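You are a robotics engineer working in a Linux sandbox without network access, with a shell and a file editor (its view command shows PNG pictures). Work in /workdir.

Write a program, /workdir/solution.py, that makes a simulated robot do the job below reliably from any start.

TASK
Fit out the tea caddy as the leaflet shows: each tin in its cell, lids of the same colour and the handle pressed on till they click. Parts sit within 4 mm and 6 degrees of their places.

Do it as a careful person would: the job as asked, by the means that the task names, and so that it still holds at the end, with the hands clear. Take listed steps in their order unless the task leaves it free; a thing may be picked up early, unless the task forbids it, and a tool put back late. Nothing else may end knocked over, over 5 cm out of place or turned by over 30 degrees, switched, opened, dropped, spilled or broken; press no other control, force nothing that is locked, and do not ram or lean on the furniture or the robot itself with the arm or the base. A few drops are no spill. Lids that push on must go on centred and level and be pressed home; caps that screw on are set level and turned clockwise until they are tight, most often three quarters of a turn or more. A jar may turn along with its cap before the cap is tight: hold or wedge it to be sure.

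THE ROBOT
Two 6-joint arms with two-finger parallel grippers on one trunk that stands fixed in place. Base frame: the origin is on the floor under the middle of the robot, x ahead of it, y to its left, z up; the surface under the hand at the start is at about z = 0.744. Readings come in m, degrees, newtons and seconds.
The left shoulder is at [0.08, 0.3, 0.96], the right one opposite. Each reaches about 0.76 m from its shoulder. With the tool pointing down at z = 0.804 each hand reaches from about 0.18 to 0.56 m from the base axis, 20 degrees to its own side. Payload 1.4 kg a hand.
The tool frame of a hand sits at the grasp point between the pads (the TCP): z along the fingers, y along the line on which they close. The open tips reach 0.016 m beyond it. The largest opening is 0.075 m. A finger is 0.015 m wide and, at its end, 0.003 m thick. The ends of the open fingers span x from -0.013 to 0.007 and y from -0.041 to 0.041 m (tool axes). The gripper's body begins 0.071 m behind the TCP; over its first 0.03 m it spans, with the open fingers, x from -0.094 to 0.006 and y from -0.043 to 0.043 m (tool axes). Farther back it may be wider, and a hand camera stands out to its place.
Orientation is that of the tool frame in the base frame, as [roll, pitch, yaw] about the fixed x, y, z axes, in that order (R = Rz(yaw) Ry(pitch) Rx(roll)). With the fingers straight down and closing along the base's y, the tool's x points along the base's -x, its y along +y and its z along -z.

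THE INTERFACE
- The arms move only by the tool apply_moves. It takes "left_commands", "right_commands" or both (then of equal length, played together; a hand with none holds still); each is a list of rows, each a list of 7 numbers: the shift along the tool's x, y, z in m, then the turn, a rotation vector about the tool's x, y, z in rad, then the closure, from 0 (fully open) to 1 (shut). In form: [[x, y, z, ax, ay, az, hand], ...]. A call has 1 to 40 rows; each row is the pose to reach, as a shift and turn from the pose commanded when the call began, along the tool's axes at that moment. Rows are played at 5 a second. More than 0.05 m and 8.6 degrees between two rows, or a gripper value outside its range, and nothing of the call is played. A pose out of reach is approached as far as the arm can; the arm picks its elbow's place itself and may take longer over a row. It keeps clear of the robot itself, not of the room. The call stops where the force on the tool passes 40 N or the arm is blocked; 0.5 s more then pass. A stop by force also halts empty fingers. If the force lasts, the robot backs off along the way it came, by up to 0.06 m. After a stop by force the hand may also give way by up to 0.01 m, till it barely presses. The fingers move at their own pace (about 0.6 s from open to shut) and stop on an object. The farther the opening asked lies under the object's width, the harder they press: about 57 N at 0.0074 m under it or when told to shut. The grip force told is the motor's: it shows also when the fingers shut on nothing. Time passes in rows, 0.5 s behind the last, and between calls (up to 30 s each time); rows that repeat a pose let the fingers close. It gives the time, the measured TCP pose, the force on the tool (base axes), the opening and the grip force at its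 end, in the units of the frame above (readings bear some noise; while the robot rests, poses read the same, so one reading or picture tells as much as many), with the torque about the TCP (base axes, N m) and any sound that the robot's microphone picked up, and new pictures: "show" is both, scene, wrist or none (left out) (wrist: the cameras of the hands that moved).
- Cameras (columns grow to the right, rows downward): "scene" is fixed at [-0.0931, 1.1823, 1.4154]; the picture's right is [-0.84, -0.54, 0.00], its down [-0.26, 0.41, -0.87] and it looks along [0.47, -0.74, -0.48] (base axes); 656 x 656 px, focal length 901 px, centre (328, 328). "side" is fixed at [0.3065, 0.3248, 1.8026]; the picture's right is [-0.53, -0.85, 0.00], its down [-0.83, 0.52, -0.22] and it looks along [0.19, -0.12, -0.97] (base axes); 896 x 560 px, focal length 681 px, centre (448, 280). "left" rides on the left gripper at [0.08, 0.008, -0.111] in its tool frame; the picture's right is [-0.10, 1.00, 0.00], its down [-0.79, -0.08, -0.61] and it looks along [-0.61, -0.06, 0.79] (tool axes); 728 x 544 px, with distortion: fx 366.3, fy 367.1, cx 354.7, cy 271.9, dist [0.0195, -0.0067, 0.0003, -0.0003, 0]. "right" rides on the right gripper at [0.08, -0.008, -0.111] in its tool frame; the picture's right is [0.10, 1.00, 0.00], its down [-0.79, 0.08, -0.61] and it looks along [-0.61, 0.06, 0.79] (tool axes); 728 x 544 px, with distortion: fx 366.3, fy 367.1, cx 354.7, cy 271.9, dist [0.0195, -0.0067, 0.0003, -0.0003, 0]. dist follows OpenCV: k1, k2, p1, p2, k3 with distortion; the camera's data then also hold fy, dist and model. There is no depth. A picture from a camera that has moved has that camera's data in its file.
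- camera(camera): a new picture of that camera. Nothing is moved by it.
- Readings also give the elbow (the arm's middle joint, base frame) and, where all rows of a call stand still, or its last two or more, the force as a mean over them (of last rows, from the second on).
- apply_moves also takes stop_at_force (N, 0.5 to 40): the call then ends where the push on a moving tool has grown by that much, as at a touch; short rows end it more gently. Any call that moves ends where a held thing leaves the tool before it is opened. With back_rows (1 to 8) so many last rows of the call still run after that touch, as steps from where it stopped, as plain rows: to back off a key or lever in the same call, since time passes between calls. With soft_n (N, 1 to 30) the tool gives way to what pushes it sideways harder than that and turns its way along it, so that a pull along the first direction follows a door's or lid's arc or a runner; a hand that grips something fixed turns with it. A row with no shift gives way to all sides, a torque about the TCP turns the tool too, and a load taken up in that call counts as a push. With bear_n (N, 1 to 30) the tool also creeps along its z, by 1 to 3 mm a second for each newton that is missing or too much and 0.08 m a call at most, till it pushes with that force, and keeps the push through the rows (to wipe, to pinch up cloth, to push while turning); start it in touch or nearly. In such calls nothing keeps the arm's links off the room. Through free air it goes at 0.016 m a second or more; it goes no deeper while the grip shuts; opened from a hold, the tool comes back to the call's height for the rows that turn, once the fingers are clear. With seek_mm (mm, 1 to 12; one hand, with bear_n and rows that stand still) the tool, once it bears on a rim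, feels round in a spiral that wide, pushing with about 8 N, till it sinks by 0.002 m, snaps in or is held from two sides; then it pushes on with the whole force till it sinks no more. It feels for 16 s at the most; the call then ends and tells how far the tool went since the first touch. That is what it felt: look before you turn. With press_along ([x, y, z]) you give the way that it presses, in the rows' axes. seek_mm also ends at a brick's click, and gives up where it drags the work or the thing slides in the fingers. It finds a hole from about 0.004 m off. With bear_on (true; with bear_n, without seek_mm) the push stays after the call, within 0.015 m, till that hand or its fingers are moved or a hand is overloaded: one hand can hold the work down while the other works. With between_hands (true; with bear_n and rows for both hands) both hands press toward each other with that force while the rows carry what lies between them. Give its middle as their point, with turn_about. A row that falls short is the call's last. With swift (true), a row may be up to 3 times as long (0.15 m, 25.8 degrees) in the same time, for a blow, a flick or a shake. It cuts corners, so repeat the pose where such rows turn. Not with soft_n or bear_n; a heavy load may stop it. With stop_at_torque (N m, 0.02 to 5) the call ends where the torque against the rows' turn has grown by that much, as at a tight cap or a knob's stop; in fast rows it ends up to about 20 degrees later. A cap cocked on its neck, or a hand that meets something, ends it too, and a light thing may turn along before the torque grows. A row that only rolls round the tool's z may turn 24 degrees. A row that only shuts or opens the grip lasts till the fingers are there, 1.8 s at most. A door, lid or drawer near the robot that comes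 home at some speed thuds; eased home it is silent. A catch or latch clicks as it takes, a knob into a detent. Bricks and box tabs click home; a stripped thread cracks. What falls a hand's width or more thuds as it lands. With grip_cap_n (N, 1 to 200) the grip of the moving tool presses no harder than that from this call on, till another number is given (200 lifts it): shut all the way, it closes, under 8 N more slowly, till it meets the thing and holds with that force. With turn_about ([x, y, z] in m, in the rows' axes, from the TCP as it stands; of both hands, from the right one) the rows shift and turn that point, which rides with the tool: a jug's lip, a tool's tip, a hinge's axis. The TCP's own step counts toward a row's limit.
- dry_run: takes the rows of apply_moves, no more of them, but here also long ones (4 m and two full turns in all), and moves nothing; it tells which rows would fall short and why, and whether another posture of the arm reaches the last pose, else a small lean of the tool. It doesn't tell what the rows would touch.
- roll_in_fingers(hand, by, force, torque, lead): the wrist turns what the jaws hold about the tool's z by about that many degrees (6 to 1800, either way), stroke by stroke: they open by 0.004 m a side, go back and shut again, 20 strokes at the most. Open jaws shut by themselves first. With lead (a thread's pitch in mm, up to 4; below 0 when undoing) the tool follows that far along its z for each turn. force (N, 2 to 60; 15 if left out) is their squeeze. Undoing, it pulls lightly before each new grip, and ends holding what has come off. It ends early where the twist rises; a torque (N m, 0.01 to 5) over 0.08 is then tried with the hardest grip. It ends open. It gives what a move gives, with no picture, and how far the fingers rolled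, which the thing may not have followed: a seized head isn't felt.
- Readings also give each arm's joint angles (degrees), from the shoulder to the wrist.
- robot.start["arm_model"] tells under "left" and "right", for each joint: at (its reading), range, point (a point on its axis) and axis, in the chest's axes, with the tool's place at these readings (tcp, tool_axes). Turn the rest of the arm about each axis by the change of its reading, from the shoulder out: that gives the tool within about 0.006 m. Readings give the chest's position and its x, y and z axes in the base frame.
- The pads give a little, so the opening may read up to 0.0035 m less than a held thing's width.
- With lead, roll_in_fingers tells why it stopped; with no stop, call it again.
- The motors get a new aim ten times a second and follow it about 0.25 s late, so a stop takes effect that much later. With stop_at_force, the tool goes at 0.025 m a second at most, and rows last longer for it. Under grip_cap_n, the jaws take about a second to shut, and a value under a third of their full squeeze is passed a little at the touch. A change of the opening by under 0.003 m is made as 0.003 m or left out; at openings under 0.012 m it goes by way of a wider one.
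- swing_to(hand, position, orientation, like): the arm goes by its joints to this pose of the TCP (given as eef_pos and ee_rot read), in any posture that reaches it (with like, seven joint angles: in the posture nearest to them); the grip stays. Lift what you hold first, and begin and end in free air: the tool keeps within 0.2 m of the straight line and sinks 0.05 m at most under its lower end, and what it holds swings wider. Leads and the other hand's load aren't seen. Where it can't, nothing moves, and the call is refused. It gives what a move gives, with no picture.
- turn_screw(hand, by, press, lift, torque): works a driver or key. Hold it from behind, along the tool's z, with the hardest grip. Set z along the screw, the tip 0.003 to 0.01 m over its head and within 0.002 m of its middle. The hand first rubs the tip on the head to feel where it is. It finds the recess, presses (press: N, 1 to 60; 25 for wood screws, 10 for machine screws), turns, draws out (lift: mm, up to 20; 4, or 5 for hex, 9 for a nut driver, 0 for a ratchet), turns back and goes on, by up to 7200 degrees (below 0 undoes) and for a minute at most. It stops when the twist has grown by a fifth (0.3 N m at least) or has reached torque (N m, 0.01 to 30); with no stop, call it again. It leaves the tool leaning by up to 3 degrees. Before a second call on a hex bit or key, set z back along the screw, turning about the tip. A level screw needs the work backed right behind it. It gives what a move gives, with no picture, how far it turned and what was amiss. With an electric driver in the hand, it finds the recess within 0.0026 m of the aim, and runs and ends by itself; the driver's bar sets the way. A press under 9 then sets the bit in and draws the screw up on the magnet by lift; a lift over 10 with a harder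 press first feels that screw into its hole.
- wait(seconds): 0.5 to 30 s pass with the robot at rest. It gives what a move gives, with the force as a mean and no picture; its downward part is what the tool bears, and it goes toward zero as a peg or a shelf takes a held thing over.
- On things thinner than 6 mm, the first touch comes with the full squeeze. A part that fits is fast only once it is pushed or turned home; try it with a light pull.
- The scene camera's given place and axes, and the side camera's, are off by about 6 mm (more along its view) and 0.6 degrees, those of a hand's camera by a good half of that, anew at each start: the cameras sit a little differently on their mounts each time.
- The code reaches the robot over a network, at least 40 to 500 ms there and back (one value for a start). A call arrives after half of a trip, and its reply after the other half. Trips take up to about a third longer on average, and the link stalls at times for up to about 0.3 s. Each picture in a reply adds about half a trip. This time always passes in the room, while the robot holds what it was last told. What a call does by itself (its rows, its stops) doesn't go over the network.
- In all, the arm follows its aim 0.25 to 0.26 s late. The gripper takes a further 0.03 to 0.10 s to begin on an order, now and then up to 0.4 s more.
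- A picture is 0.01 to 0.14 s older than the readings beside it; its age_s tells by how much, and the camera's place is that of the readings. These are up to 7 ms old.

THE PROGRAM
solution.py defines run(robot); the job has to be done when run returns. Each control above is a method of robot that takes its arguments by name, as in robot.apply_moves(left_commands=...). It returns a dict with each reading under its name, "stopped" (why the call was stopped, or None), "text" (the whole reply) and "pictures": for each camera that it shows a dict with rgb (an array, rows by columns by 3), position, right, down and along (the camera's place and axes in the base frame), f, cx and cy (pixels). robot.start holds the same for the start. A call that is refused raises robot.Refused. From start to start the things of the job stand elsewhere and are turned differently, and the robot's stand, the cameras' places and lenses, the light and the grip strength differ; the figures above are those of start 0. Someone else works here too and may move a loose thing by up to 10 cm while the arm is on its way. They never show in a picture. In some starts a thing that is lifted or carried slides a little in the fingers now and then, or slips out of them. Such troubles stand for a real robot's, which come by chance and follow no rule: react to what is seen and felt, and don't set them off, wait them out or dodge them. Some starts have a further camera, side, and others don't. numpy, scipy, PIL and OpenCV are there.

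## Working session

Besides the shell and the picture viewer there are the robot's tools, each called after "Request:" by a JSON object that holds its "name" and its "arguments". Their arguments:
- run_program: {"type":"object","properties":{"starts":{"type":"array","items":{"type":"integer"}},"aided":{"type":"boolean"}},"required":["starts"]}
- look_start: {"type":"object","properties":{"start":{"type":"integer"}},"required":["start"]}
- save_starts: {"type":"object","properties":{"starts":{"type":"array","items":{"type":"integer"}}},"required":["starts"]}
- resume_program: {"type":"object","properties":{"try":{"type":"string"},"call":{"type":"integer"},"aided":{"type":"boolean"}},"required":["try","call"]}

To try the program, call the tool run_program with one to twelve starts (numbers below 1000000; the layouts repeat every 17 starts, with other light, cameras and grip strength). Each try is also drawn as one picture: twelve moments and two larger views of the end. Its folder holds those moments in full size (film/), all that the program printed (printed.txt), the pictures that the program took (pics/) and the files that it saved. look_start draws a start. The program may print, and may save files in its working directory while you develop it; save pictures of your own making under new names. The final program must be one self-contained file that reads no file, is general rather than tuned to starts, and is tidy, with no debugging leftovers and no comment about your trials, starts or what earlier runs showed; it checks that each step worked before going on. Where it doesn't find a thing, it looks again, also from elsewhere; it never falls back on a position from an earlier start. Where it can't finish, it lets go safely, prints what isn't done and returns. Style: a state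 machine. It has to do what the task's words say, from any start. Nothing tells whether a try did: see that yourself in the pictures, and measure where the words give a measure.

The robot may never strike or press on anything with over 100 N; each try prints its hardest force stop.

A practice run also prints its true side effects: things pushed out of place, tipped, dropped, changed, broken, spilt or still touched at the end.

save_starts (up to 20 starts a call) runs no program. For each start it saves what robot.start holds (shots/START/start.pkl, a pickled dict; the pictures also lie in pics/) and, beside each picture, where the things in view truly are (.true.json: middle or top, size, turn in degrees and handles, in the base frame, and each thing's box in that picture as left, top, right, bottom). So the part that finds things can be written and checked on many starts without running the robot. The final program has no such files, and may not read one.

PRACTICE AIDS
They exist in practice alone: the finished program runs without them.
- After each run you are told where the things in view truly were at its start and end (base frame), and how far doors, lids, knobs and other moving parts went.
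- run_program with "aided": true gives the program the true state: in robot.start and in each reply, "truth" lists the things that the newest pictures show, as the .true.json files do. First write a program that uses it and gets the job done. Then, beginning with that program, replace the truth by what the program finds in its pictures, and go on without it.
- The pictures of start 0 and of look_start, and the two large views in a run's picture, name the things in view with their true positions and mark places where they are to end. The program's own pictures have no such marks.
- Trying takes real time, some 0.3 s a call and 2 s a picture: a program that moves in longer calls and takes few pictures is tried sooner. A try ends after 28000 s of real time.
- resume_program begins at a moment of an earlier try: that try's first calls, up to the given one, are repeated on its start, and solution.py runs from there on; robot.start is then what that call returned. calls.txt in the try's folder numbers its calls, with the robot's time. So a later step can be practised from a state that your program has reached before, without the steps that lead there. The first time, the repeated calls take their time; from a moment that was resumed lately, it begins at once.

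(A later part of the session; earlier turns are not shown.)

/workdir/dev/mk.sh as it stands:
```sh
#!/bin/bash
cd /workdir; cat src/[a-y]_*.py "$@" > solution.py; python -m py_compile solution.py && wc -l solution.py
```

Request:
{"name": "run_program", "arguments": {"starts": [1032,165,1033,18,178,179,180,181], "aided": true}}

```text
start 1032: the program ran to its end; ended at 1820 s after 754 calls; force stops 0; side effects: none; picture: runs/061_start1032/film.png
truly, at the start (base frame, m): tea caddy middle [0.65, 0.062, 0.753], turned -81.0 degrees; long divider middle [0.777, -0.203, 0.755], turned -65.0 degrees; short divider middle [0.704, -0.236, 0.755], turned -65.0 degrees; short divider middle [0.741, -0.219, 0.755], turned -65.0 degrees; green tea tin middle [0.549, 0.309, 0.766], turned -107.0 degrees; red tea tin middle [0.636, 0.273, 0.766], turned 16.0 degrees; yellow tea tin middle [0.565, 0.227, 0.766], turned 161.0 degrees; blue tea tin middle [0.806, 0.106, 0.766], turned -87.0 degrees; orange tea tin middle [0.466, 0.25, 0.766], turned 62.0 degrees; purple tea tin middle [0.74, 0.241, 0.766], turned 166.0 degrees; green tin lid middle [0.532, -0.03, 0.738], turned 116.0 degrees; red tin lid middle [0.441, 0.149, 0.738], turned -133.0 degrees; yellow tin lid middle [0.5, 0.062, 0.738], turned -61.0 degrees; blue tin lid middle [0.557, -0.299, 0.738], turned -12.0 degrees; orange tin lid middle [0.598, -0.151, 0.738], turned -163.0 degrees; purple tin lid middle [0.5, -0.173, 0.738], turned 180.0 degrees
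truly, at the end (base frame, m): tea caddy middle [0.496, -0.018, 0.753], turned -82.0 degrees; long divider middle [0.495, -0.018, 0.756], turned 98.0 degrees; short divider middle [0.491, 0.011, 0.756], turned 8.0 degrees; short divider middle [0.5, -0.047, 0.756], turned 9.0 degrees; green tea tin middle [0.514, 0.047, 0.772], turned -166.0 degrees; red tea tin middle [0.523, -0.012, 0.772], turned -36.0 degrees; yellow tea tin middle [0.531, -0.07, 0.772], turned 120.0 degrees; blue tea tin middle [0.457, 0.034, 0.772], turned -111.0 degrees; orange tea tin middle [0.466, -0.023, 0.772], turned 31.0 degrees; purple tea tin middle [0.474, -0.081, 0.772], turned 135.0 degrees; green tin lid middle [0.514, 0.047, 0.806], turned 111.0 degrees; red tin lid middle [0.523, -0.012, 0.806], turned -155.0 degrees; yellow tin lid middle [0.531, -0.07, 0.806], turned 47.0 degrees; blue tin lid middle [0.457, 0.034, 0.806], turned -4.0 degrees; orange tin lid middle [0.466, -0.023, 0.806], turned 166.0 degrees; purple tin lid middle [0.474, -0.081, 0.806], turned -132.0 degrees
The caddy is fitted out. | moves 29 setbacks 0

start 165: the program ran to its end; ended at 1704 s after 707 calls; force stops 0; side effects: none; picture: runs/061_start165/film.png
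truly, at the start (base frame, m): tea caddy middle [0.65, 0.061, 0.752], turned -81.0 degrees; long divider middle [0.777, -0.203, 0.754], turned -65.0 degrees; short divider middle [0.704, -0.236, 0.754], turned -65.0 degrees; short divider middle [0.741, -0.22, 0.754], turned -65.0 degrees; green tea tin middle [0.549, 0.308, 0.766], turned -107.0 degrees; red tea tin middle [0.636, 0.273, 0.766], turned 16.0 degrees; yellow tea tin middle [0.565, 0.227, 0.766], turned 161.0 degrees; blue tea tin middle [0.806, 0.106, 0.766], turned -87.0 degrees; orange tea tin middle [0.466, 0.249, 0.766], turned 62.0 degrees; purple tea tin middle [0.74, 0.241, 0.766], turned 166.0 degrees; green tin lid middle [0.532, -0.03, 0.737], turned 116.0 degrees; red tin lid middle [0.441, 0.149, 0.737], turned -133.0 degrees; yellow tin lid middle [0.5, 0.062, 0.737], turned -61.0 degrees; blue tin lid middle [0.556, -0.299, 0.737], turned -12.0 degrees; orange tin lid middle [0.598, -0.152, 0.737], turned -163.0 degrees; purple tin lid middle [0.5, -0.173, 0.737], turned 180.0 degrees
truly, at the end (base frame, m): tea caddy middle [0.48, -0.002, 0.752], turned -81.0 degrees; long divider middle [0.479, -0.002, 0.755], turned 99.0 degrees; short divider middle [0.475, 0.028, 0.755], turned 9.0 degrees; short divider middle [0.484, -0.031, 0.755], turned 9.0 degrees; green tea tin middle [0.497, 0.063, 0.772], turned -130.0 degrees; red tea tin middle [0.506, 0.005, 0.772], turned -26.0 degrees; yellow tea tin middle [0.517, -0.053, 0.772], turned 119.0 degrees; blue tea tin middle [0.441, 0.05, 0.772], turned -118.0 degrees; orange tea tin middle [0.448, -0.005, 0.772], turned 31.0 degrees; purple tea tin middle [0.458, -0.067, 0.772], turned 134.0 degrees; green tin lid middle [0.497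, 0.063, 0.805], turned 95.0 degrees; red tin lid middle [0.506, 0.005, 0.805], turned -94.0 degrees; yellow tin lid middle [0.517, -0.053, 0.805], turned 59.0 degrees; blue tin lid middle [0.441, 0.05, 0.805], turned 46.0 degrees; orange tin lid middle [0.448, -0.005, 0.805], turned -143.0 degrees; purple tin lid middle [0.458, -0.067, 0.805], turned -131.0 degrees
The caddy is fitted out. | moves 27 setbacks 0

start 1033: the program ran to its end; ended at 1504 s after 576 calls; force stops 0; side effects: none; picture: runs/061_start1033/film.png
truly, at the start (base frame, m): tea caddy middle [0.518, 0.064, 0.769], turned -81.0 degrees; long divider middle [0.665, -0.228, 0.771], turned -80.0 degrees; short divider middle [0.586, -0.241, 0.771], turned -80.0 degrees; short divider middle [0.625, -0.235, 0.771], turned -80.0 degrees; green tea tin middle [0.342, 0.371, 0.782], turned 126.0 degrees; red tea tin middle [0.623, 0.452, 0.782], turned 149.0 degrees; yellow tea tin middle [0.555, 0.253, 0.782], turned -113.0 degrees; blue tea tin middle [0.423, 0.265, 0.782], turned -40.0 degrees; orange tea tin middle [0.541, 0.417, 0.782], turned 160.0 degrees; purple tea tin middle [0.673, 0.189, 0.782], turned 11.0 degrees; green tin lid middle [0.369, -0.033, 0.754], turned -88.0 degrees; red tin lid middle [0.379, 0.078, 0.754], turned 144.0 degrees; yellow tin lid middle [0.497, -0.255, 0.754], turned -70.0 degrees; blue tin lid middle [0.396, -0.111, 0.754], turned -172.0 degrees; orange tin lid middle [0.798, -0.206, 0.754], turned 178.0 degrees; purple tin lid middle [0.336, 0.227, 0.754], turned -127.0 degrees
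truly, at the end (base frame, m): tea caddy middle [0.468, 0.02, 0.769], turned -92.0 degrees; long divider middle [0.468, 0.02, 0.772], turned 88.0 degrees; short divider middle [0.467, -0.01, 0.772], turned -2.0 degrees; short divider middle [0.469, 0.049, 0.772], turned -2.0 degrees; green tea tin middle [0.498, 0.08, 0.788], turned -146.0 degrees; red tea tin middle [0.496, 0.021, 0.788], turned 66.0 degrees; yellow tea tin middle [0.493, -0.038, 0.788], turned -155.0 degrees; blue tea tin middle [0.439, 0.08, 0.788], turned -38.0 degrees; orange tea tin middle [0.437, 0.022, 0.788], turned -82.0 degrees; purple tea tin middle [0.437, -0.038, 0.788], turned 61.0 degrees; green tin lid middle [0.498, 0.08, 0.822], turned -130.0 degrees; red tin lid middle [0.496, 0.021, 0.822], turned 102.0 degrees; yellow tin lid middle [0.493, -0.038, 0.822], turned -151.0 degrees; blue tin lid middle [0.439, 0.08, 0.822], turned -43.0 degrees; orange tin lid middle [0.437, 0.022, 0.822], turned 120.0 degrees; purple tin lid middle [0.437, -0.038, 0.822], turned 152.0 degrees
The caddy is fitted out. | moves 24 setbacks 0

start 18: the program ran to its end; ended at 1689 s after 715 calls; force stops 0; side effects: none; picture: runs/061_start18/film.png
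truly, at the start (base frame, m): tea caddy middle [0.544, -0.06, 0.752], turned -126.0 degrees; long divider middle [0.415, -0.314, 0.754], turned -108.0 degrees; short divider middle [0.339, -0.289, 0.754], turned -108.0 degrees; short divider middle [0.377, -0.301, 0.754], turned -108.0 degrees; green tea tin middle [0.895, 0.063, 0.766], turned 106.0 degrees; red tea tin middle [0.571, 0.306, 0.766], turned 86.0 degrees; yellow tea tin middle [0.681, 0.065, 0.766], turned 14.0 degrees; blue tea tin middle [0.385, 0.021, 0.766], turned -119.0 degrees; orange tea tin middle [0.77, 0.172, 0.766], turned -164.0 degrees; purple tea tin middle [0.623, -0.156, 0.766], turned -7.0 degrees; green tin lid middle [0.381, -0.074, 0.737], turned 126.0 degrees; red tin lid middle [0.474, 0.065, 0.737], turned -21.0 degrees; yellow tin lid middle [0.283, -0.101, 0.737], turned -28.0 degrees; blue tin lid middle [0.205, -0.286, 0.737], turned -175.0 degrees; orange tin lid middle [0.221, -0.189, 0.737], turned -74.0 degrees; purple tin lid middle [0.566, 0.172, 0.737], turned 112.0 degrees
truly, at the end (base frame, m): tea caddy middle [0.459, -0.061, 0.752], turned -150.0 degrees; long divider middle [0.459, -0.061, 0.755], turned -150.0 degrees; short divider middle [0.434, -0.076, 0.755], turned 120.0 degrees; short divider middle [0.485, -0.046, 0.755], turned 120.0 degrees; green tea tin middle [0.523, -0.056, 0.772], turned 1.0 degrees; red tea tin middle [0.473, -0.085, 0.772], turned 39.0 degrees; yellow tea tin middle [0.422, -0.117, 0.772], turned 26.0 degrees; blue tea tin middle [0.494, -0.006, 0.772], turned -108.0 degrees; orange tea tin middle [0.443, -0.038, 0.772], turned -152.0 degrees; purple tea tin middle [0.391, -0.065, 0.772], turned -47.0 degrees; green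 tin lid middle [0.523, -0.056, 0.806], turned -144.0 degrees; red tin lid middle [0.473, -0.085, 0.806], turned 20.0 degrees; yellow tin lid middle [0.422, -0.117, 0.806], turned -138.0 degrees; blue tin lid middle [0.494, -0.006, 0.806], turned 62.0 degrees; orange tin lid middle [0.443, -0.038, 0.806], turned 146.0 degrees; purple tin lid middle [0.391, -0.065, 0.806], turned -79.0 degrees
The caddy is fitted out. | moves 29 setbacks 3

start 178: the program ran to its end; ended at 1596 s after 735 calls; force stops 0; side effects: none; picture: runs/061_start178/film.png
truly, at the start (base frame, m): tea caddy middle [0.544, 0.034, 0.768], turned -99.0 degrees; long divider middle [0.595, -0.239, 0.77], turned -95.0 degrees; short divider middle [0.516, -0.232, 0.77], turned -95.0 degrees; short divider middle [0.555, -0.235, 0.77], turned -95.0 degrees; green tea tin middle [0.594, 0.245, 0.781], turned 81.0 degrees; red tea tin middle [0.43, 0.446, 0.781], turned 11.0 degrees; yellow tea tin middle [0.678, 0.025, 0.781], turned -85.0 degrees; blue tea tin middle [0.52, 0.359, 0.781], turned 102.0 degrees; orange tea tin middle [0.334, 0.352, 0.781], turned -72.0 degrees; purple tea tin middle [0.676, 0.36, 0.781], turned 75.0 degrees; green tin lid middle [0.393, 0.112, 0.753], turned 19.0 degrees; red tin lid middle [0.418, 0.201, 0.753], turned -9.0 degrees; yellow tin lid middle [0.4, -0.201, 0.753], turned 3.0 degrees; blue tin lid middle [0.39, -0.106, 0.753], turned 99.0 degrees; orange tin lid middle [0.384, 0.003, 0.753], turned -67.0 degrees; purple tin lid middle [0.416, 0.308, 0.753], turned -166.0 degrees
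truly, at the end (base frame, m): tea caddy middle [0.495, 0.032, 0.768], turned -98.0 degrees; long divider middle [0.495, 0.032, 0.771], turned -98.0 degrees; short divider middle [0.491, 0.003, 0.771], turned 172.0 degrees; short divider middle [0.499, 0.061, 0.771], turned 172.0 degrees; green tea tin middle [0.531, 0.088, 0.787], turned 64.0 degrees; red tea tin middle [0.525, 0.029, 0.787], turned -77.0 degrees; yellow tea tin middle [0.515, -0.031, 0.787], turned -94.0 degrees; blue tea tin middle [0.473, 0.096, 0.787], turned 14.0 degrees; orange tea tin middle [0.464, 0.038, 0.787], turned 138.0 degrees; purple tea tin middle [0.456, -0.021, 0.787], turned 96.0 degrees; green tin lid middle [0.531, 0.088, 0.821], turned 11.0 degrees; red tin lid middle [0.525, 0.029, 0.821], turned 12.0 degrees; yellow tin lid middle [0.515, -0.031, 0.821], turned 24.0 degrees; blue tin lid middle [0.473, 0.096, 0.821], turned 130.0 degrees; orange tin lid middle [0.464, 0.038, 0.821], turned -46.0 degrees; purple tin lid middle [0.456, -0.021, 0.821], turned 116.0 degrees
The caddy is fitted out. | moves 20 setbacks 1

start 179: the program ran to its end; ended at 1372 s after 611 calls; force stops 0; side effects: none; picture: runs/061_start179/film.png
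truly, at the start (base frame, m): tea caddy middle [0.532, 0.141, 0.767], turned -85.0 degrees; long divider middle [0.615, -0.157, 0.769], turned -94.0 degrees; short divider middle [0.535, -0.152, 0.769], turned -94.0 degrees; short divider middle [0.575, -0.155, 0.769], turned -94.0 degrees; green tea tin middle [0.657, 0.455, 0.781], turned 79.0 degrees; red tea tin middle [0.642, 0.352, 0.781], turned -136.0 degrees; yellow tea tin middle [0.397, 0.436, 0.781], turned -161.0 degrees; blue tea tin middle [0.461, 0.336, 0.781], turned -121.0 degrees; orange tea tin middle [0.362, 0.212, 0.781], turned -99.0 degrees; purple tea tin middle [0.706, 0.245, 0.781], turned 144.0 degrees; green tin lid middle [0.473, -0.024, 0.752], turned -21.0 degrees; red tin lid middle [0.381, 0.34, 0.752], turned -87.0 degrees; yellow tin lid middle [0.39, -0.049, 0.752], turned -98.0 degrees; blue tin lid middle [0.401, -0.21, 0.752], turned -92.0 degrees; orange tin lid middle [0.381, -0.13, 0.752], turned -61.0 degrees; purple tin lid middle [0.394, 0.092, 0.752], turned -21.0 degrees
truly, at the end (base frame, m): tea caddy middle [0.482, 0.077, 0.767], turned -96.0 degrees; long divider middle [0.482, 0.078, 0.77], turned -96.0 degrees; short divider middle [0.479, 0.048, 0.77], turned 174.0 degrees; short divider middle [0.485, 0.107, 0.77], turned -6.0 degrees; green tea tin middle [0.515, 0.136, 0.787], turned 73.0 degrees; red tea tin middle [0.51, 0.077, 0.787], turned 157.0 degrees; yellow tea tin middle [0.504, 0.018, 0.787], turned 116.0 degrees; blue tea tin middle [0.456, 0.138, 0.787], turned -51.0 degrees; orange tea tin middle [0.451, 0.083, 0.787], turned -163.0 degrees; purple tea tin middle [0.445, 0.023, 0.787], turned -180.0 degrees; green tin lid middle [0.515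, 0.136, 0.82], turned 160.0 degrees; red tin lid middle [0.51, 0.077, 0.82], turned 127.0 degrees; yellow tin lid middle [0.504, 0.018, 0.82], turned -116.0 degrees; blue tin lid middle [0.456, 0.138, 0.82], turned -28.0 degrees; orange tin lid middle [0.451, 0.083, 0.82], turned -58.0 degrees; purple tin lid middle [0.445, 0.023, 0.82], turned -16.0 degrees
The caddy is fitted out. | moves 22 setbacks 0

start 180: the program ran to its end; ended at 1778 s after 713 calls; force stops 0; side effects: none; picture: runs/061_start180/film.png
truly, at the start (base frame, m): tea caddy middle [0.589, 0.099, 0.763], turned -105.0 degrees; long divider middle [0.57, -0.166, 0.765], turned -101.0 degrees; short divider middle [0.491, -0.15, 0.765], turned -101.0 degrees; short divider middle [0.531, -0.158, 0.765], turned -101.0 degrees; green tea tin middle [0.493, 0.503, 0.777], turned 131.0 degrees; red tea tin middle [0.753, 0.211, 0.777], turned 7.0 degrees; yellow tea tin middle [0.544, 0.361, 0.777], turned 153.0 degrees; blue tea tin middle [0.716, 0.053, 0.777], turned 108.0 degrees; orange tea tin middle [0.681, 0.45, 0.777], turned 3.0 degrees; purple tea tin middle [0.472, 0.182, 0.777], turned 46.0 degrees; green tin lid middle [0.439, -0.003, 0.748], turned 5.0 degrees; red tin lid middle [0.368, 0.181, 0.748], turned 164.0 degrees; yellow tin lid middle [0.44, -0.313, 0.748], turned -146.0 degrees; blue tin lid middle [0.793, -0.158, 0.748], turned -36.0 degrees; orange tin lid middle [0.337, -0.13, 0.748], turned -81.0 degrees; purple tin lid middle [0.454, 0.364, 0.748], turned -61.0 degrees
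truly, at the end (base frame, m): tea caddy middle [0.463, 0.098, 0.763], turned -93.0 degrees; long divider middle [0.463, 0.098, 0.766], turned -93.0 degrees; short divider middle [0.464, 0.127, 0.766], turned 177.0 degrees; short divider middle [0.461, 0.068, 0.766], turned 177.0 degrees; green tea tin middle [0.493, 0.157, 0.783], turned 88.0 degrees; red tea tin middle [0.49, 0.098, 0.783], turned -75.0 degrees; yellow tea tin middle [0.487, 0.037, 0.783], turned 96.0 degrees; blue tea tin middle [0.434, 0.155, 0.783], turned -156.0 degrees; orange tea tin middle [0.431, 0.097, 0.783], turned 9.0 degrees; purple tea tin middle [0.429, 0.043, 0.783], turned 114.0 degrees; green tin lid middle [0.493, 0.157, 0.816], turned -114.0 degrees; red tin lid middle [0.49, 0.098, 0.816], turned 131.0 degrees; yellow tin lid middle [0.487, 0.037, 0.816], turned -98.0 degrees; blue tin lid middle [0.434, 0.155, 0.816], turned 5.0 degrees; orange tin lid middle [0.431, 0.097, 0.816], turned -84.0 degrees; purple tin lid middle [0.429, 0.043, 0.816], turned -132.0 degrees
The caddy is fitted out. | moves 30 setbacks 1

start 181: the program ran to its end; ended at 1218 s after 508 calls; force stops 0; side effects: none; picture: runs/061_start181/film.png
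truly, at the start (base frame, m): tea caddy middle [0.54, 0.212, 0.763], turned -101.0 degrees; long divider middle [0.559, -0.073, 0.765], turned -93.0 degrees; short divider middle [0.479, -0.069, 0.765], turned -93.0 degrees; short divider middle [0.519, -0.071, 0.765], turned -93.0 degrees; green tea tin middle [0.605, 0.385, 0.777], turned -143.0 degrees; red tea tin middle [0.494, 0.48, 0.777], turned 117.0 degrees; yellow tea tin middle [0.424, 0.272, 0.777], turned 103.0 degrees; blue tea tin middle [0.381, 0.163, 0.777], turned -118.0 degrees; orange tea tin middle [0.734, 0.48, 0.777], turned 65.0 degrees; purple tea tin middle [0.588, 0.498, 0.777], turned -59.0 degrees; green tin lid middle [0.41, 0.034, 0.748], turned 137.0 degrees; red tin lid middle [0.404, 0.383, 0.748], turned -28.0 degrees; yellow tin lid middle [0.669, 0.248, 0.748], turned -106.0 degrees; blue tin lid middle [0.365, -0.06, 0.748], turned -132.0 degrees; orange tin lid middle [0.33, -0.244, 0.748], turned -172.0 degrees; purple tin lid middle [0.306, 0.07, 0.748], turned -170.0 degrees
truly, at the end (base frame, m): tea caddy middle [0.495, 0.174, 0.763], turned -113.0 degrees; long divider middle [0.494, 0.174, 0.766], turned 67.0 degrees; short divider middle [0.506, 0.201, 0.766], turned -23.0 degrees; short divider middle [0.483, 0.147, 0.766], turned -24.0 degrees; green tea tin middle [0.542, 0.216, 0.783], turned -158.0 degrees; red tea tin middle [0.52, 0.164, 0.783], turned 75.0 degrees; yellow tea tin middle [0.496, 0.109, 0.783], turned 179.0 degrees; blue tea tin middle [0.488, 0.24, 0.783], turned -121.0 degrees; orange tea tin middle [0.465, 0.184, 0.783], turned 71.0 degrees; purple tea tin middle [0.445, 0.133, 0.783], turned -162.0 degrees; green tin lid middle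 [0.542, 0.216, 0.817], turned 123.0 degrees; red tin lid middle [0.52, 0.164, 0.817], turned -144.0 degrees; yellow tin lid middle [0.496, 0.109, 0.817], turned -49.0 degrees; blue tin lid middle [0.488, 0.24, 0.817], turned -166.0 degrees; orange tin lid middle [0.465, 0.184, 0.817], turned -85.0 degrees; purple tin lid middle [0.445, 0.133, 0.817], turned 177.0 degrees
The caddy is fitted out. | moves 20 setbacks 0
```

```bash
cd /workdir; export OMP_NUM_THREADS=1; for s in 1032 165 1033 18 178 179 180 181; do echo "== $s"; grep -E "PRINT" runs/061_start$s/log.txt | cut -c1-170; done; python dev/ends.py 061 1032:0.496,-0.018 165:0.48,-0.002 1033:0.468,0.02 18:0.459,-0.061 178:0.495,0.032 180:0.463,0.098; grep "== MOVE" runs/061_start18/log.txt | cut -c1-140
```

```text
== 1032
[754 1820] PRINT The caddy is fitted out.
== 165
[707 1704] PRINT The caddy is fitted out.
== 1033
[576 1503] PRINT The caddy is fitted out.
== 18
[554 1313] PRINT REACH: the arm fell short
[597 1410] PRINT REACH: stopped in row 29 (left hand): the arm was blocked (arm near the robot's body); the commanded pose is now the measured one
[601 1415] PRINT REACH: the arm fell short
[715 1689] PRINT The caddy is fitted out.
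== 178
[633 1396] PRINT ENTER: the handle doesn't go in
[735 1596] PRINT The caddy is fitted out.
== 179
[611 1372] PRINT The caddy is fitted out.
== 180
[289 734] PRINT LIFT: stopped in row 11 (left hand): the held thing left the tool; the commanded pose is now the measured one
[713 1778] PRINT The caddy is fitted out.
== 181
[508 1217] PRINT The caddy is fitted out.
[8 24] == MOVE green lid right -> table cost 4.6 tilt 1 from [380. -76.] to [300. -10.]
[25 74] == MOVE caddy left -> table cost 0.9 tilt 30 from [544. -62.] to [463. -62.]
[45 119] == MOVE long divider right -> caddy cost 3.2 tilt 16 from [ 415. -316.] to [465. -62.]
[86 214] == MOVE first short divider right -> caddy cost 1.6 tilt 6 from [ 367. -303.] to [489. -49.]
[157 373] == MOVE second short divider right -> caddy cost 1.5 tilt 3 from [ 329. -292.] to [436. -80.]
[189 448] == MOVE red tin left -> caddy cost 0.8 tilt 26 from [573. 305.] to [477. -91.]
[216 508] == MOVE yellow tin left -> caddy cost 1.8 tilt 44 from [683.  62.] to [ 425. -119.]
[243 565] == MOVE purple lid left -> table cost 4.1 tilt 1 from [567. 170.] to [540. 250.]
[261 610] == MOVE handle right -> table cost 4.3 tilt 45 from [ 444. -329.] to [520. 160.]
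[284 682] == MOVE handle left -> green tin cost 5.9 tilt 70 from [520. 160.] to [840.  78.]
[340 836] == MOVE green tin left -> caddy cost 2.4 tilt 56 from [716. 116.] to [529. -58.]
[369 904] == MOVE blue tin left -> caddy cost 0.6 tilt 20 from [387.  21.] to [499.  -6.]
[396 958] == MOVE orange tin left -> caddy cost 3.7 tilt 62 from [774. 172.] to [447. -36.]
[424 1018] == MOVE purple tin right -> caddy cost 1.1 tilt 32 from [ 626. -157.] to [397. -66.]
[451 1076] == MOVE green lid right -> green tin cost 3.0 tilt 19 from [301.  -8.] to [527. -56.]
[476 1131] == MOVE orange lid right -> orange tin cost 3.9 tilt 16 from [ 222. -189.] to [449. -37.]
[502 1192] == MOVE yellow lid right -> yellow tin cost 2.7 tilt 6 from [ 284. -102.] to [ 425. -119.]
[526 1249] == MOVE purple lid left -> purple tin cost 3.1 tilt 6 from [540. 251.] to [394. -67.]
[550 1302] == MOVE blue lid right -> table cost 5.7 tilt 52 from [ 206. -286.] to [ 220. -180.]
[555 1314] == MOVE blue lid right -> table cost 5.7 tilt 52 from [ 206. -286.] to [ 220. -220.]
[577 1366] == MOVE blue lid right -> table cost 5.7 tilt 52 from [ 209. -279.] to [ 220. -220.]
[593 1398] == MOVE blue lid left -> blue tin cost 5.3 tilt 49 from [ 220. -222.] to [497.  -7.]
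[598 1412] == MOVE blue lid left -> blue tin cost 7.3 tilt 49 from [ 220. -222.] to [497.  -7.]
[602 1416] == MOVE blue lid right -> blue tin cost 8.0 tilt 16 from [ 220. -222.] to [497.  -7.]
[631 1486] == MOVE handle left -> table cost 2.8 tilt 15 from [525. 160.] to [560. 230.]
[635 1496] == MOVE handle left -> table cost 3.4 tilt 35 from [517. 161.] to [560. 230.]
[654 1540] == MOVE red lid left -> red tin cost 3.4 tilt 29 from [475.  66.] to [474. -86.]
[684 1614] == MOVE handle left -> caddy cost 4.7 tilt 50 from [561. 230.] to [461. -61.]
```

View /workdir/v/a.png

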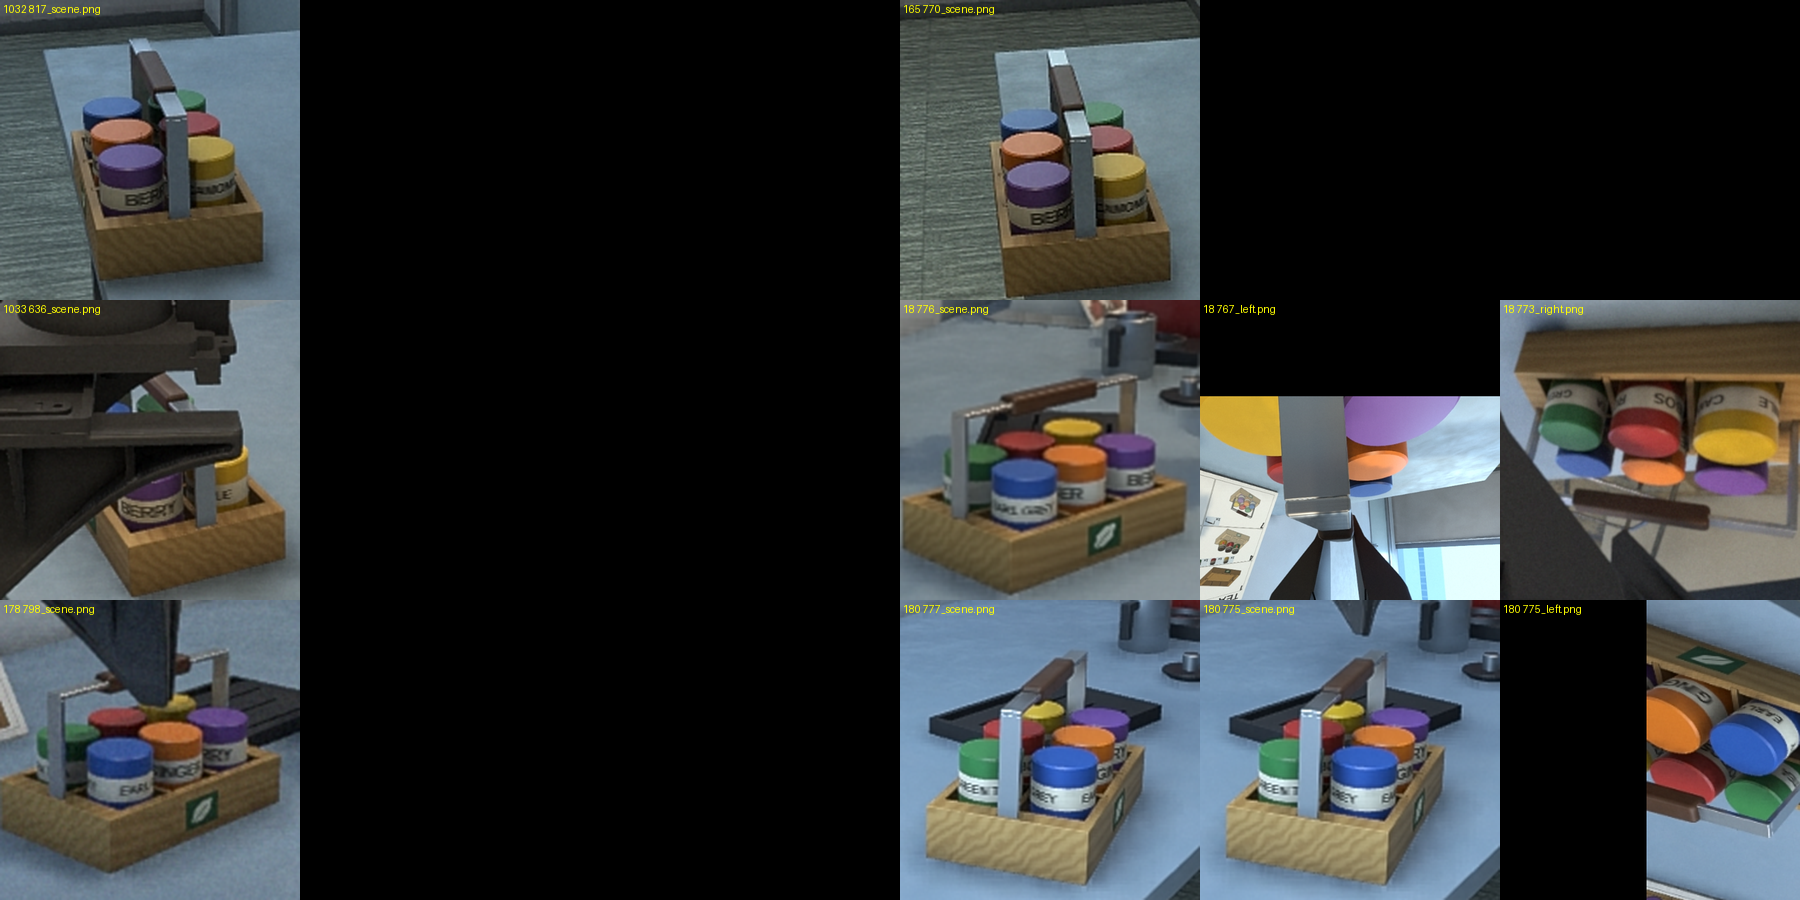

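```bash
cd /workdir; dev/lg.sh 061_start18 550 606 170 | grep -v -E " go \[" | head -70; cat src/g_planner.py
```

```text
550 look lr ca ra puL puT 11 [-.1 -.1 .1] lean [.1 0]
550 == MOVE blue lid right -> table cost 5.7 tilt 52 from [206 -286] to [220 -180]
550 REACH
553 REPLY None ["right hand out of reach, approached as far as the arm can: row 15 (row 15: the arm would meet the robot's body; short by .009 m and 3.0 degrees)"]
554 PRINT REACH: the arm fell short
554 RECOVER
555 fingers 14.30 14.30 .00
555 == MOVE blue lid right -> table cost 5.7 tilt 52 from [206 -286] to [220 -220]
555 REACH
558 look r blL 1 [-14.4 -66.5 0] lean [0 0]
558 GRIP
560 settle 2 2 [-1.3 .6 -.2 .1 .2 .1]
561 SLIDE
562 push [0 0 -4] felt [-4.0, .0, 7.2] [-14.4 -66.5 0] lean [0 0]
567 RELEASE
568 push [0 0 0] felt [-1.7, -1.2, .9] [8.3 1.5 0] lean [0 0]
569 fingers 14.30 14.30 .00
570 CHECK
571 look rl 2 [8.3 1.5 0] lean [0 0]
573 look rls ca ra 12 [8.3 1.5 0] lean [0 0]
575 look rls ca ra 8 [8.3 1.5 0] lean [0 0]
577 look rls ca ra blL 10 [-11.6 -59.4 0] lean [0 0]
577 == MOVE blue lid right -> table cost 5.7 tilt 52 from [209 -279] to [220 -220]
577 REACH
581 look r blL 1 [-11.6 -59.3 0] lean [0 0]
581 GRIP
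582 settle 1 2 [-1.3 .3 -.5 0 0 0]
583 SLIDE
584 push [0 0 -4] felt [-2.7, -1.0, 5.7] [-11.6 -59.3 0] lean [0 0]
589 RELEASE
590 push [0 0 0] felt [.2, .2, -.3] [-.1 0 0] lean [0 0]
591 fingers 14 13.60 .10
592 CHECK
593 look rl blL 3 [-.3 -2.4 0] lean [0 0]
593 == MOVE blue lid left -> blue tin cost 5.3 tilt 49 from [220 -222] to [497 -7]
593 REACH
596 REPLY stopped in row 29 (left hand): the arm was blocked (arm near the robot's body); the commanded pose is now the measured one ["left hand out of reach, approached 
597 PRINT REACH: stopped in row 29 (left hand): the arm was blocked (arm near the robot's body); the commanded pose is now the measured one
597 RECOVER
598 fingers 71.90 71.90 .20
598 == MOVE blue lid left -> blue tin cost 7.3 tilt 49 from [220 -222] to [497 -7]
598 REACH
600 REPLY None ["left hand out of reach, approached as far as the arm can: row 4 (row 4: the arm would meet the robot's body; short by .013 m and 1.0 degrees)"]
601 PRINT REACH: the arm fell short
601 RECOVER
602 fingers 71.90 71.90 .10
602 == MOVE blue lid right -> blue tin cost 8.0 tilt 16 from [220 -222] to [497 -7]
602 REACH
606 look r ra blL 2 
606 GRIP


# ---------------------------------------------------------------- postures and paths

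DOWN = np.diag([-1.0, 1, -1, 1])
PAD_POINT = np.array([2.0, 0, 9])
FINGER_END = np.array([(7, 0, 15.9), (-3.9, 0, 15.9), (-16.7, 0, 2.1)])
TRUNK = Shape([box((-100, 162), 455, (795, 930))])


def slanted(tilt):
    """The tool pointing down, with its fingers swung by the tilt towards x."""
    return turn("y", -np.asarray(tilt, float)) @ DOWN


def stand_by(hand, bearing, out, height, yaw=0, tilt=0, roll=0):
    """A posture high over the table, given about the shoulder in degrees and millimetres."""
    place = shift(*SHOULDER[hand]) @ turn("z", bearing * DEG) @ shift(out, 0, height)
    return inverse(hand, place @ turn("z", yaw * DEG) @ slanted(tilt * DEG) @ turn("x", roll * DEG))


REST = {"left": stand_by("left", 25, 200, 30), "right": stand_by("right", -20, 200, 30)}


def finger_probes(opening):
    """Points on the fingers, and the margins that they are to keep."""
    depths = np.array([15.9, 12, 8, 3, -3, -11, -20, -30, -42, -54, -68])
    back = np.interp(-depths, (-15.9, -2.1, 35, 53), (-3.9, -16.7, -50, -96))
    thick = np.interp(-depths, (-15.9, 0, 11, 54), (2.9, 5.6, 7.6, 25))
    points = np.vstack([np.c_[7 + share * (back - 7), side * (opening / 2 + layer * thick), depths]
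                        for share, layer in ((0, 0), (0, 1), (0.5, 1), (1, 1), (1, 0)) for side in SIDES])
    points = np.vstack([points, grid((7, -45, -96), (-43, -20, 0, 20, 43), (-66, -84))])
    return points, 0.05 * (15.9 - points[:, 2])


def hand_clearance(world, hand, joints, opening, ignoring=(), load=None):
    """For each posture, the least room around the arm and what it holds, and the lowest points that were tried."""
    tool = world.tool_at(hand, joints)
    points, margins = finger_probes(opening)
    if load:
        outline = carry(world.bodies[load].pose, SHAPES[load].fixed_edges[::3, :3])
        points, margins = np.vstack([points, outline]), np.r_[margins, np.zeros(len(outline))]
    centres, radii = spheres(hand, joints + world.joint_error(hand, joints), ARM_SPHERES[2:])
    points = np.concatenate([carry(tool, points), carry(world.base_error(hand), centres)], -2)
    margins = np.r_[margins, radii]
    names = [name for name in SHAPES if name in world.bodies and name not in (*ignoring, load)]
    gaps = np.minimum(world.clearance(points, names, margins + 24), TRUNK.distance(points))
    if "table" not in ignoring:
        gaps = np.minimum(gaps, points[..., 2] - world.pose("table")[2, 3])
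    return (gaps - margins).min(-1), points - np.outer(margins, (0, 0, 1))


def posture_cost(joints):
    """Grows as a joint nears its limit or the elbow straightens."""
    room = np.minimum(leeway(joints), (joints[..., 2] - LOWEST[2] - 5 * DEG) / 2) / DEG
    return np.where(room > 0.5, 6 * np.exp(-np.abs(room) / 3), np.inf)


def unsteadiness(joints, play):
    """A cost for fitting a part with so much play while the elbow is stretched."""
    return 0.6 / play * (np.maximum(-joints[..., 2] / DEG - 30, 0) / 11) ** 2


class Planner:
    """Finds postures and paths that keep clear of everything known."""

    def __init__(self, world, ground):
        self.world, self.ground = world, ground
        self.failures = {hand: [] for hand in HANDS}

    def load(self, hand):
        return next(iter(self.world.riders(hand)), None)

    def crowding(self, hand, joints, opening, ignoring=()):
        """A cost for each posture that grows as the hand nears the table, and as it nears anything else."""
        gap, points = hand_clearance(self.world, hand, joints, opening, ("table", *ignoring))
        heights = points[..., 2] - self.world.pose("table")[2, 3]
        gaps, clutter = np.array([gap, heights.min(-1)]), (self.ground.clutter(points) - heights).max(-1)
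        return np.where(gaps > 0.3, 6 * np.exp(-np.abs(gaps) / 2.5), np.inf).sum(0) + np.maximum(clutter, 0) / 5

    def descent(self, hand, tools, lift):
        """Postures on the way down to these poses of the tool, the last first."""
        low, middle, high = (self.world.joints_for(hand, shift(z=height) @ tools) for height in (0, lift / 2, lift))
        return low, high, middle, high - 3 * DEG * LIFT, high - 6 * DEG * LIFT

    def pose_costs(self, hand, tools, opening, lift, ignoring=()):
        """The cost of coming down to each of these poses of the tool; poses that have failed cost more."""
        postures = self.descent(hand, tools, lift)
        costs = np.maximum(posture_cost(postures[0]), posture_cost(postures[1]))
        for joints in postures:
            alive = np.isfinite(costs)
            if alive.any():
                cost = posture_cost(joints[alive]) + self.crowding(hand, joints[alive], opening, ignoring)
                costs[alive] = np.maximum(costs[alive], cost)
        return costs + 2 * sum(alike(failure, tools, 30, 17) for failure in self.failures[hand])

    def arm_gap(self, hand, joints, other_joints):
        (own, own_radii), (other, other_radii) = (spheres(name, angles, ARM_SPHERES + HAND_SPHERES)
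                                                  for name, angles in ((hand, joints), (OTHER[hand], other_joints)))
        return (norm(own[..., None, :] - other, axis=-1) - own_radii[:, None] - other_radii).min((-1, -2))

    def levelled(self, hand, path):
        """The path with the wrist turned so that a load leans no more than at its ends."""
        tools = forward(hand, path)
        up = unit(np.linspace(tools[0, 2, :3], tools[-1, 2, :3], len(path)))
        twist = np.cross(up, tools[:, 2, :3])
        pivot = shift(*inv(FLANGE)[:3, 3])
        turned = inverse(hand, tools @ pivot @ to_pose(np.c_[0 * twist, twist]) @ inv(pivot))
        return np.clip(turned, np.minimum(LOWEST, path), np.maximum(HIGHEST, path))

    def route(self, hand, goal, opening):
        """A low path to a posture that has room all the way."""
        start, load = self.world.stance[hand][0], self.load(hand)
        best, best_cost = None, np.inf
        for height, drawn_in in product((0, 30, 60, 100, 150, 220), (False, True)):
            first, last = raised(start, max(0, height - self.lead(hand, start, goal))), \
                raised(goal, max(0, height - self.lead(hand, goal, start)))
            detour = [np.r_[end[0], REST[hand][1:4], end[4:]] for end in (first, last)] if drawn_in else []
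            across = between(first, *detour, last)
            path = np.vstack([between(start, first)[:-1], self.levelled(hand, across) if load else across,
                              between(last, goal)[1:]])
            gap, points = hand_clearance(self.world, hand, path, opening, load=load)
            clutter = (self.ground.clutter(points) + self.world.pose("table")[2, 3] - points[..., 2]).max(-1)
            gap = np.minimum(gap, self.arm_gap(hand, path, self.world.stance[OTHER[hand]][0]))
            away = [norm(points[..., :2] - points[end, :, :2], axis=-1).max(1) for end in (0, -1)]
            wanted = np.minimum(16, np.minimum(gap[0] + 0.2 * away[0], gap[-1] + 0.2 * away[1]) - 2)
            cost = (height / 50 + 3 * drawn_in + 2 * max(0, (wanted - gap).max())
                    + max(0, clutter.max() - max(clutter[0], clutter[-1], -15)) / 4)
            if cost < best_cost and gap.min() > min(0, gap[0], gap[-1]) - 2:
                best, best_cost = path, cost
            if best_cost < height / 50 + 0.5:
                break
        if best is None:
            raise Setback("no free path")
        return best

    @staticmethod
    def lead(hand, joints, other):
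        """How much higher the tool is in the one posture than in the other."""
        return max(0, forward(hand, joints)[2, 3] - forward(hand, other)[2, 3])

    def viewpoint(self, hand, picture, points, axis, others):
        """A posture from which the camera sees the points about along the axis, clear of the other arm's postures."""
        world, count, middle = self.world, 30000, points.mean(0)
        bearing = np.arctan2(*(middle - SHOULDER[hand])[1::-1]) + RANDOM.uniform(-1.5, 1.5, count)
        distance = RANDOM.uniform(220, 470, count)
        aim = to_pose(np.c_[np.zeros((count, 3)), RANDOM.uniform((-0.55, 0.15, -1), (0.55, 0.6, 1), (count, 3))])
        tools = (shift(*middle) @ turn("z", bearing) @ slanted(RANDOM.uniform(0.2, 1.15, count)) @ shift(z=-distance)
                 @ aim @ shift(*-world.bodies[picture.camera].pose[:3, 3]))
        joints = world.joints_for(hand, tools)
        good = posture_cost(joints) < 1.2
        for other in others:
            good[good] = self.arm_gap(hand, joints[good], other) > 35
        good &= np.cumsum(good) <= 400
        views = middle - carry(tools[good], [world.bodies[picture.camera].pose[:3, 3]])[:, 0]
        merits = np.minimum(np.abs(unit(views) @ axis), 0.75) - distance[good] / 1000
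        order = np.argsort(-merits)
        order = order[self.crowding(hand, joints[good][order], 10) < 0.004][:50]
        trial, best, best_score = world.copy(), None, -np.inf
        for posture, merit in zip(joints[good][order], merits[order]):
            trial.stance.update({hand: (posture, 0), OTHER[hand]: (others[0], 0)})
            score = merit + 1.5 * trial.in_sight(picture, points).mean()
            if score > best_score:
                best, best_score = posture, score
        return best
```

```bash
cd /workdir; dev/mk.sh; awk 'length>120' solution.py | wc -l; cp solution.py dev/solution_062.py; grep -n -E "open\(|pickle|imwrite|truth" solution.py; head -30 solution.py
```

```text
2501 solution.py
0
"""Fit out a tea caddy: three dividers, six tins, their lids and the handle, in the leaflet's order.

Lookout finds the things in the pictures by colour and fits their edges. World, a Kalman filter,
keeps their poses and learns the arms' and cameras' errors from the same fits. Strategy picks the
next move, Planner finds free postures and paths for it, and Arms drives the soft joints. Job, at
the end of the file, is the state machine that carries out and checks each move:

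    SURVEY > CHOOSE > REACH > GRIP > LIFT > CARRY > ENTER > LOWER > PRESS > RELEASE > CHECK > CHOOSE ... > FINISH

SLIDE brings the caddy, the rack or a far lid nearer, TOW pulls a far tin nearer with the handle,
and SEARCH looks for what hasn't been seen. A setback leads to RECOVER, and from there to RETRY with
the part in hand, or to RETRIEVE without it.

Lengths are in millimetres, angles in radians unless named otherwise, poses are 4 x 4 matrices.
"""
from contextlib import suppress
from copy import deepcopy
from dataclasses import dataclass, replace
from enum import Enum
from functools import cached_property
from itertools import chain, islice, product

import cv2
import numpy as np
from numpy.linalg import inv, norm, solve
from scipy.spatial import ConvexHull, KDTree
from scipy.spatial.transform import Rotation

DEG = np.pi / 180
SIDES = (-1, 1)
```

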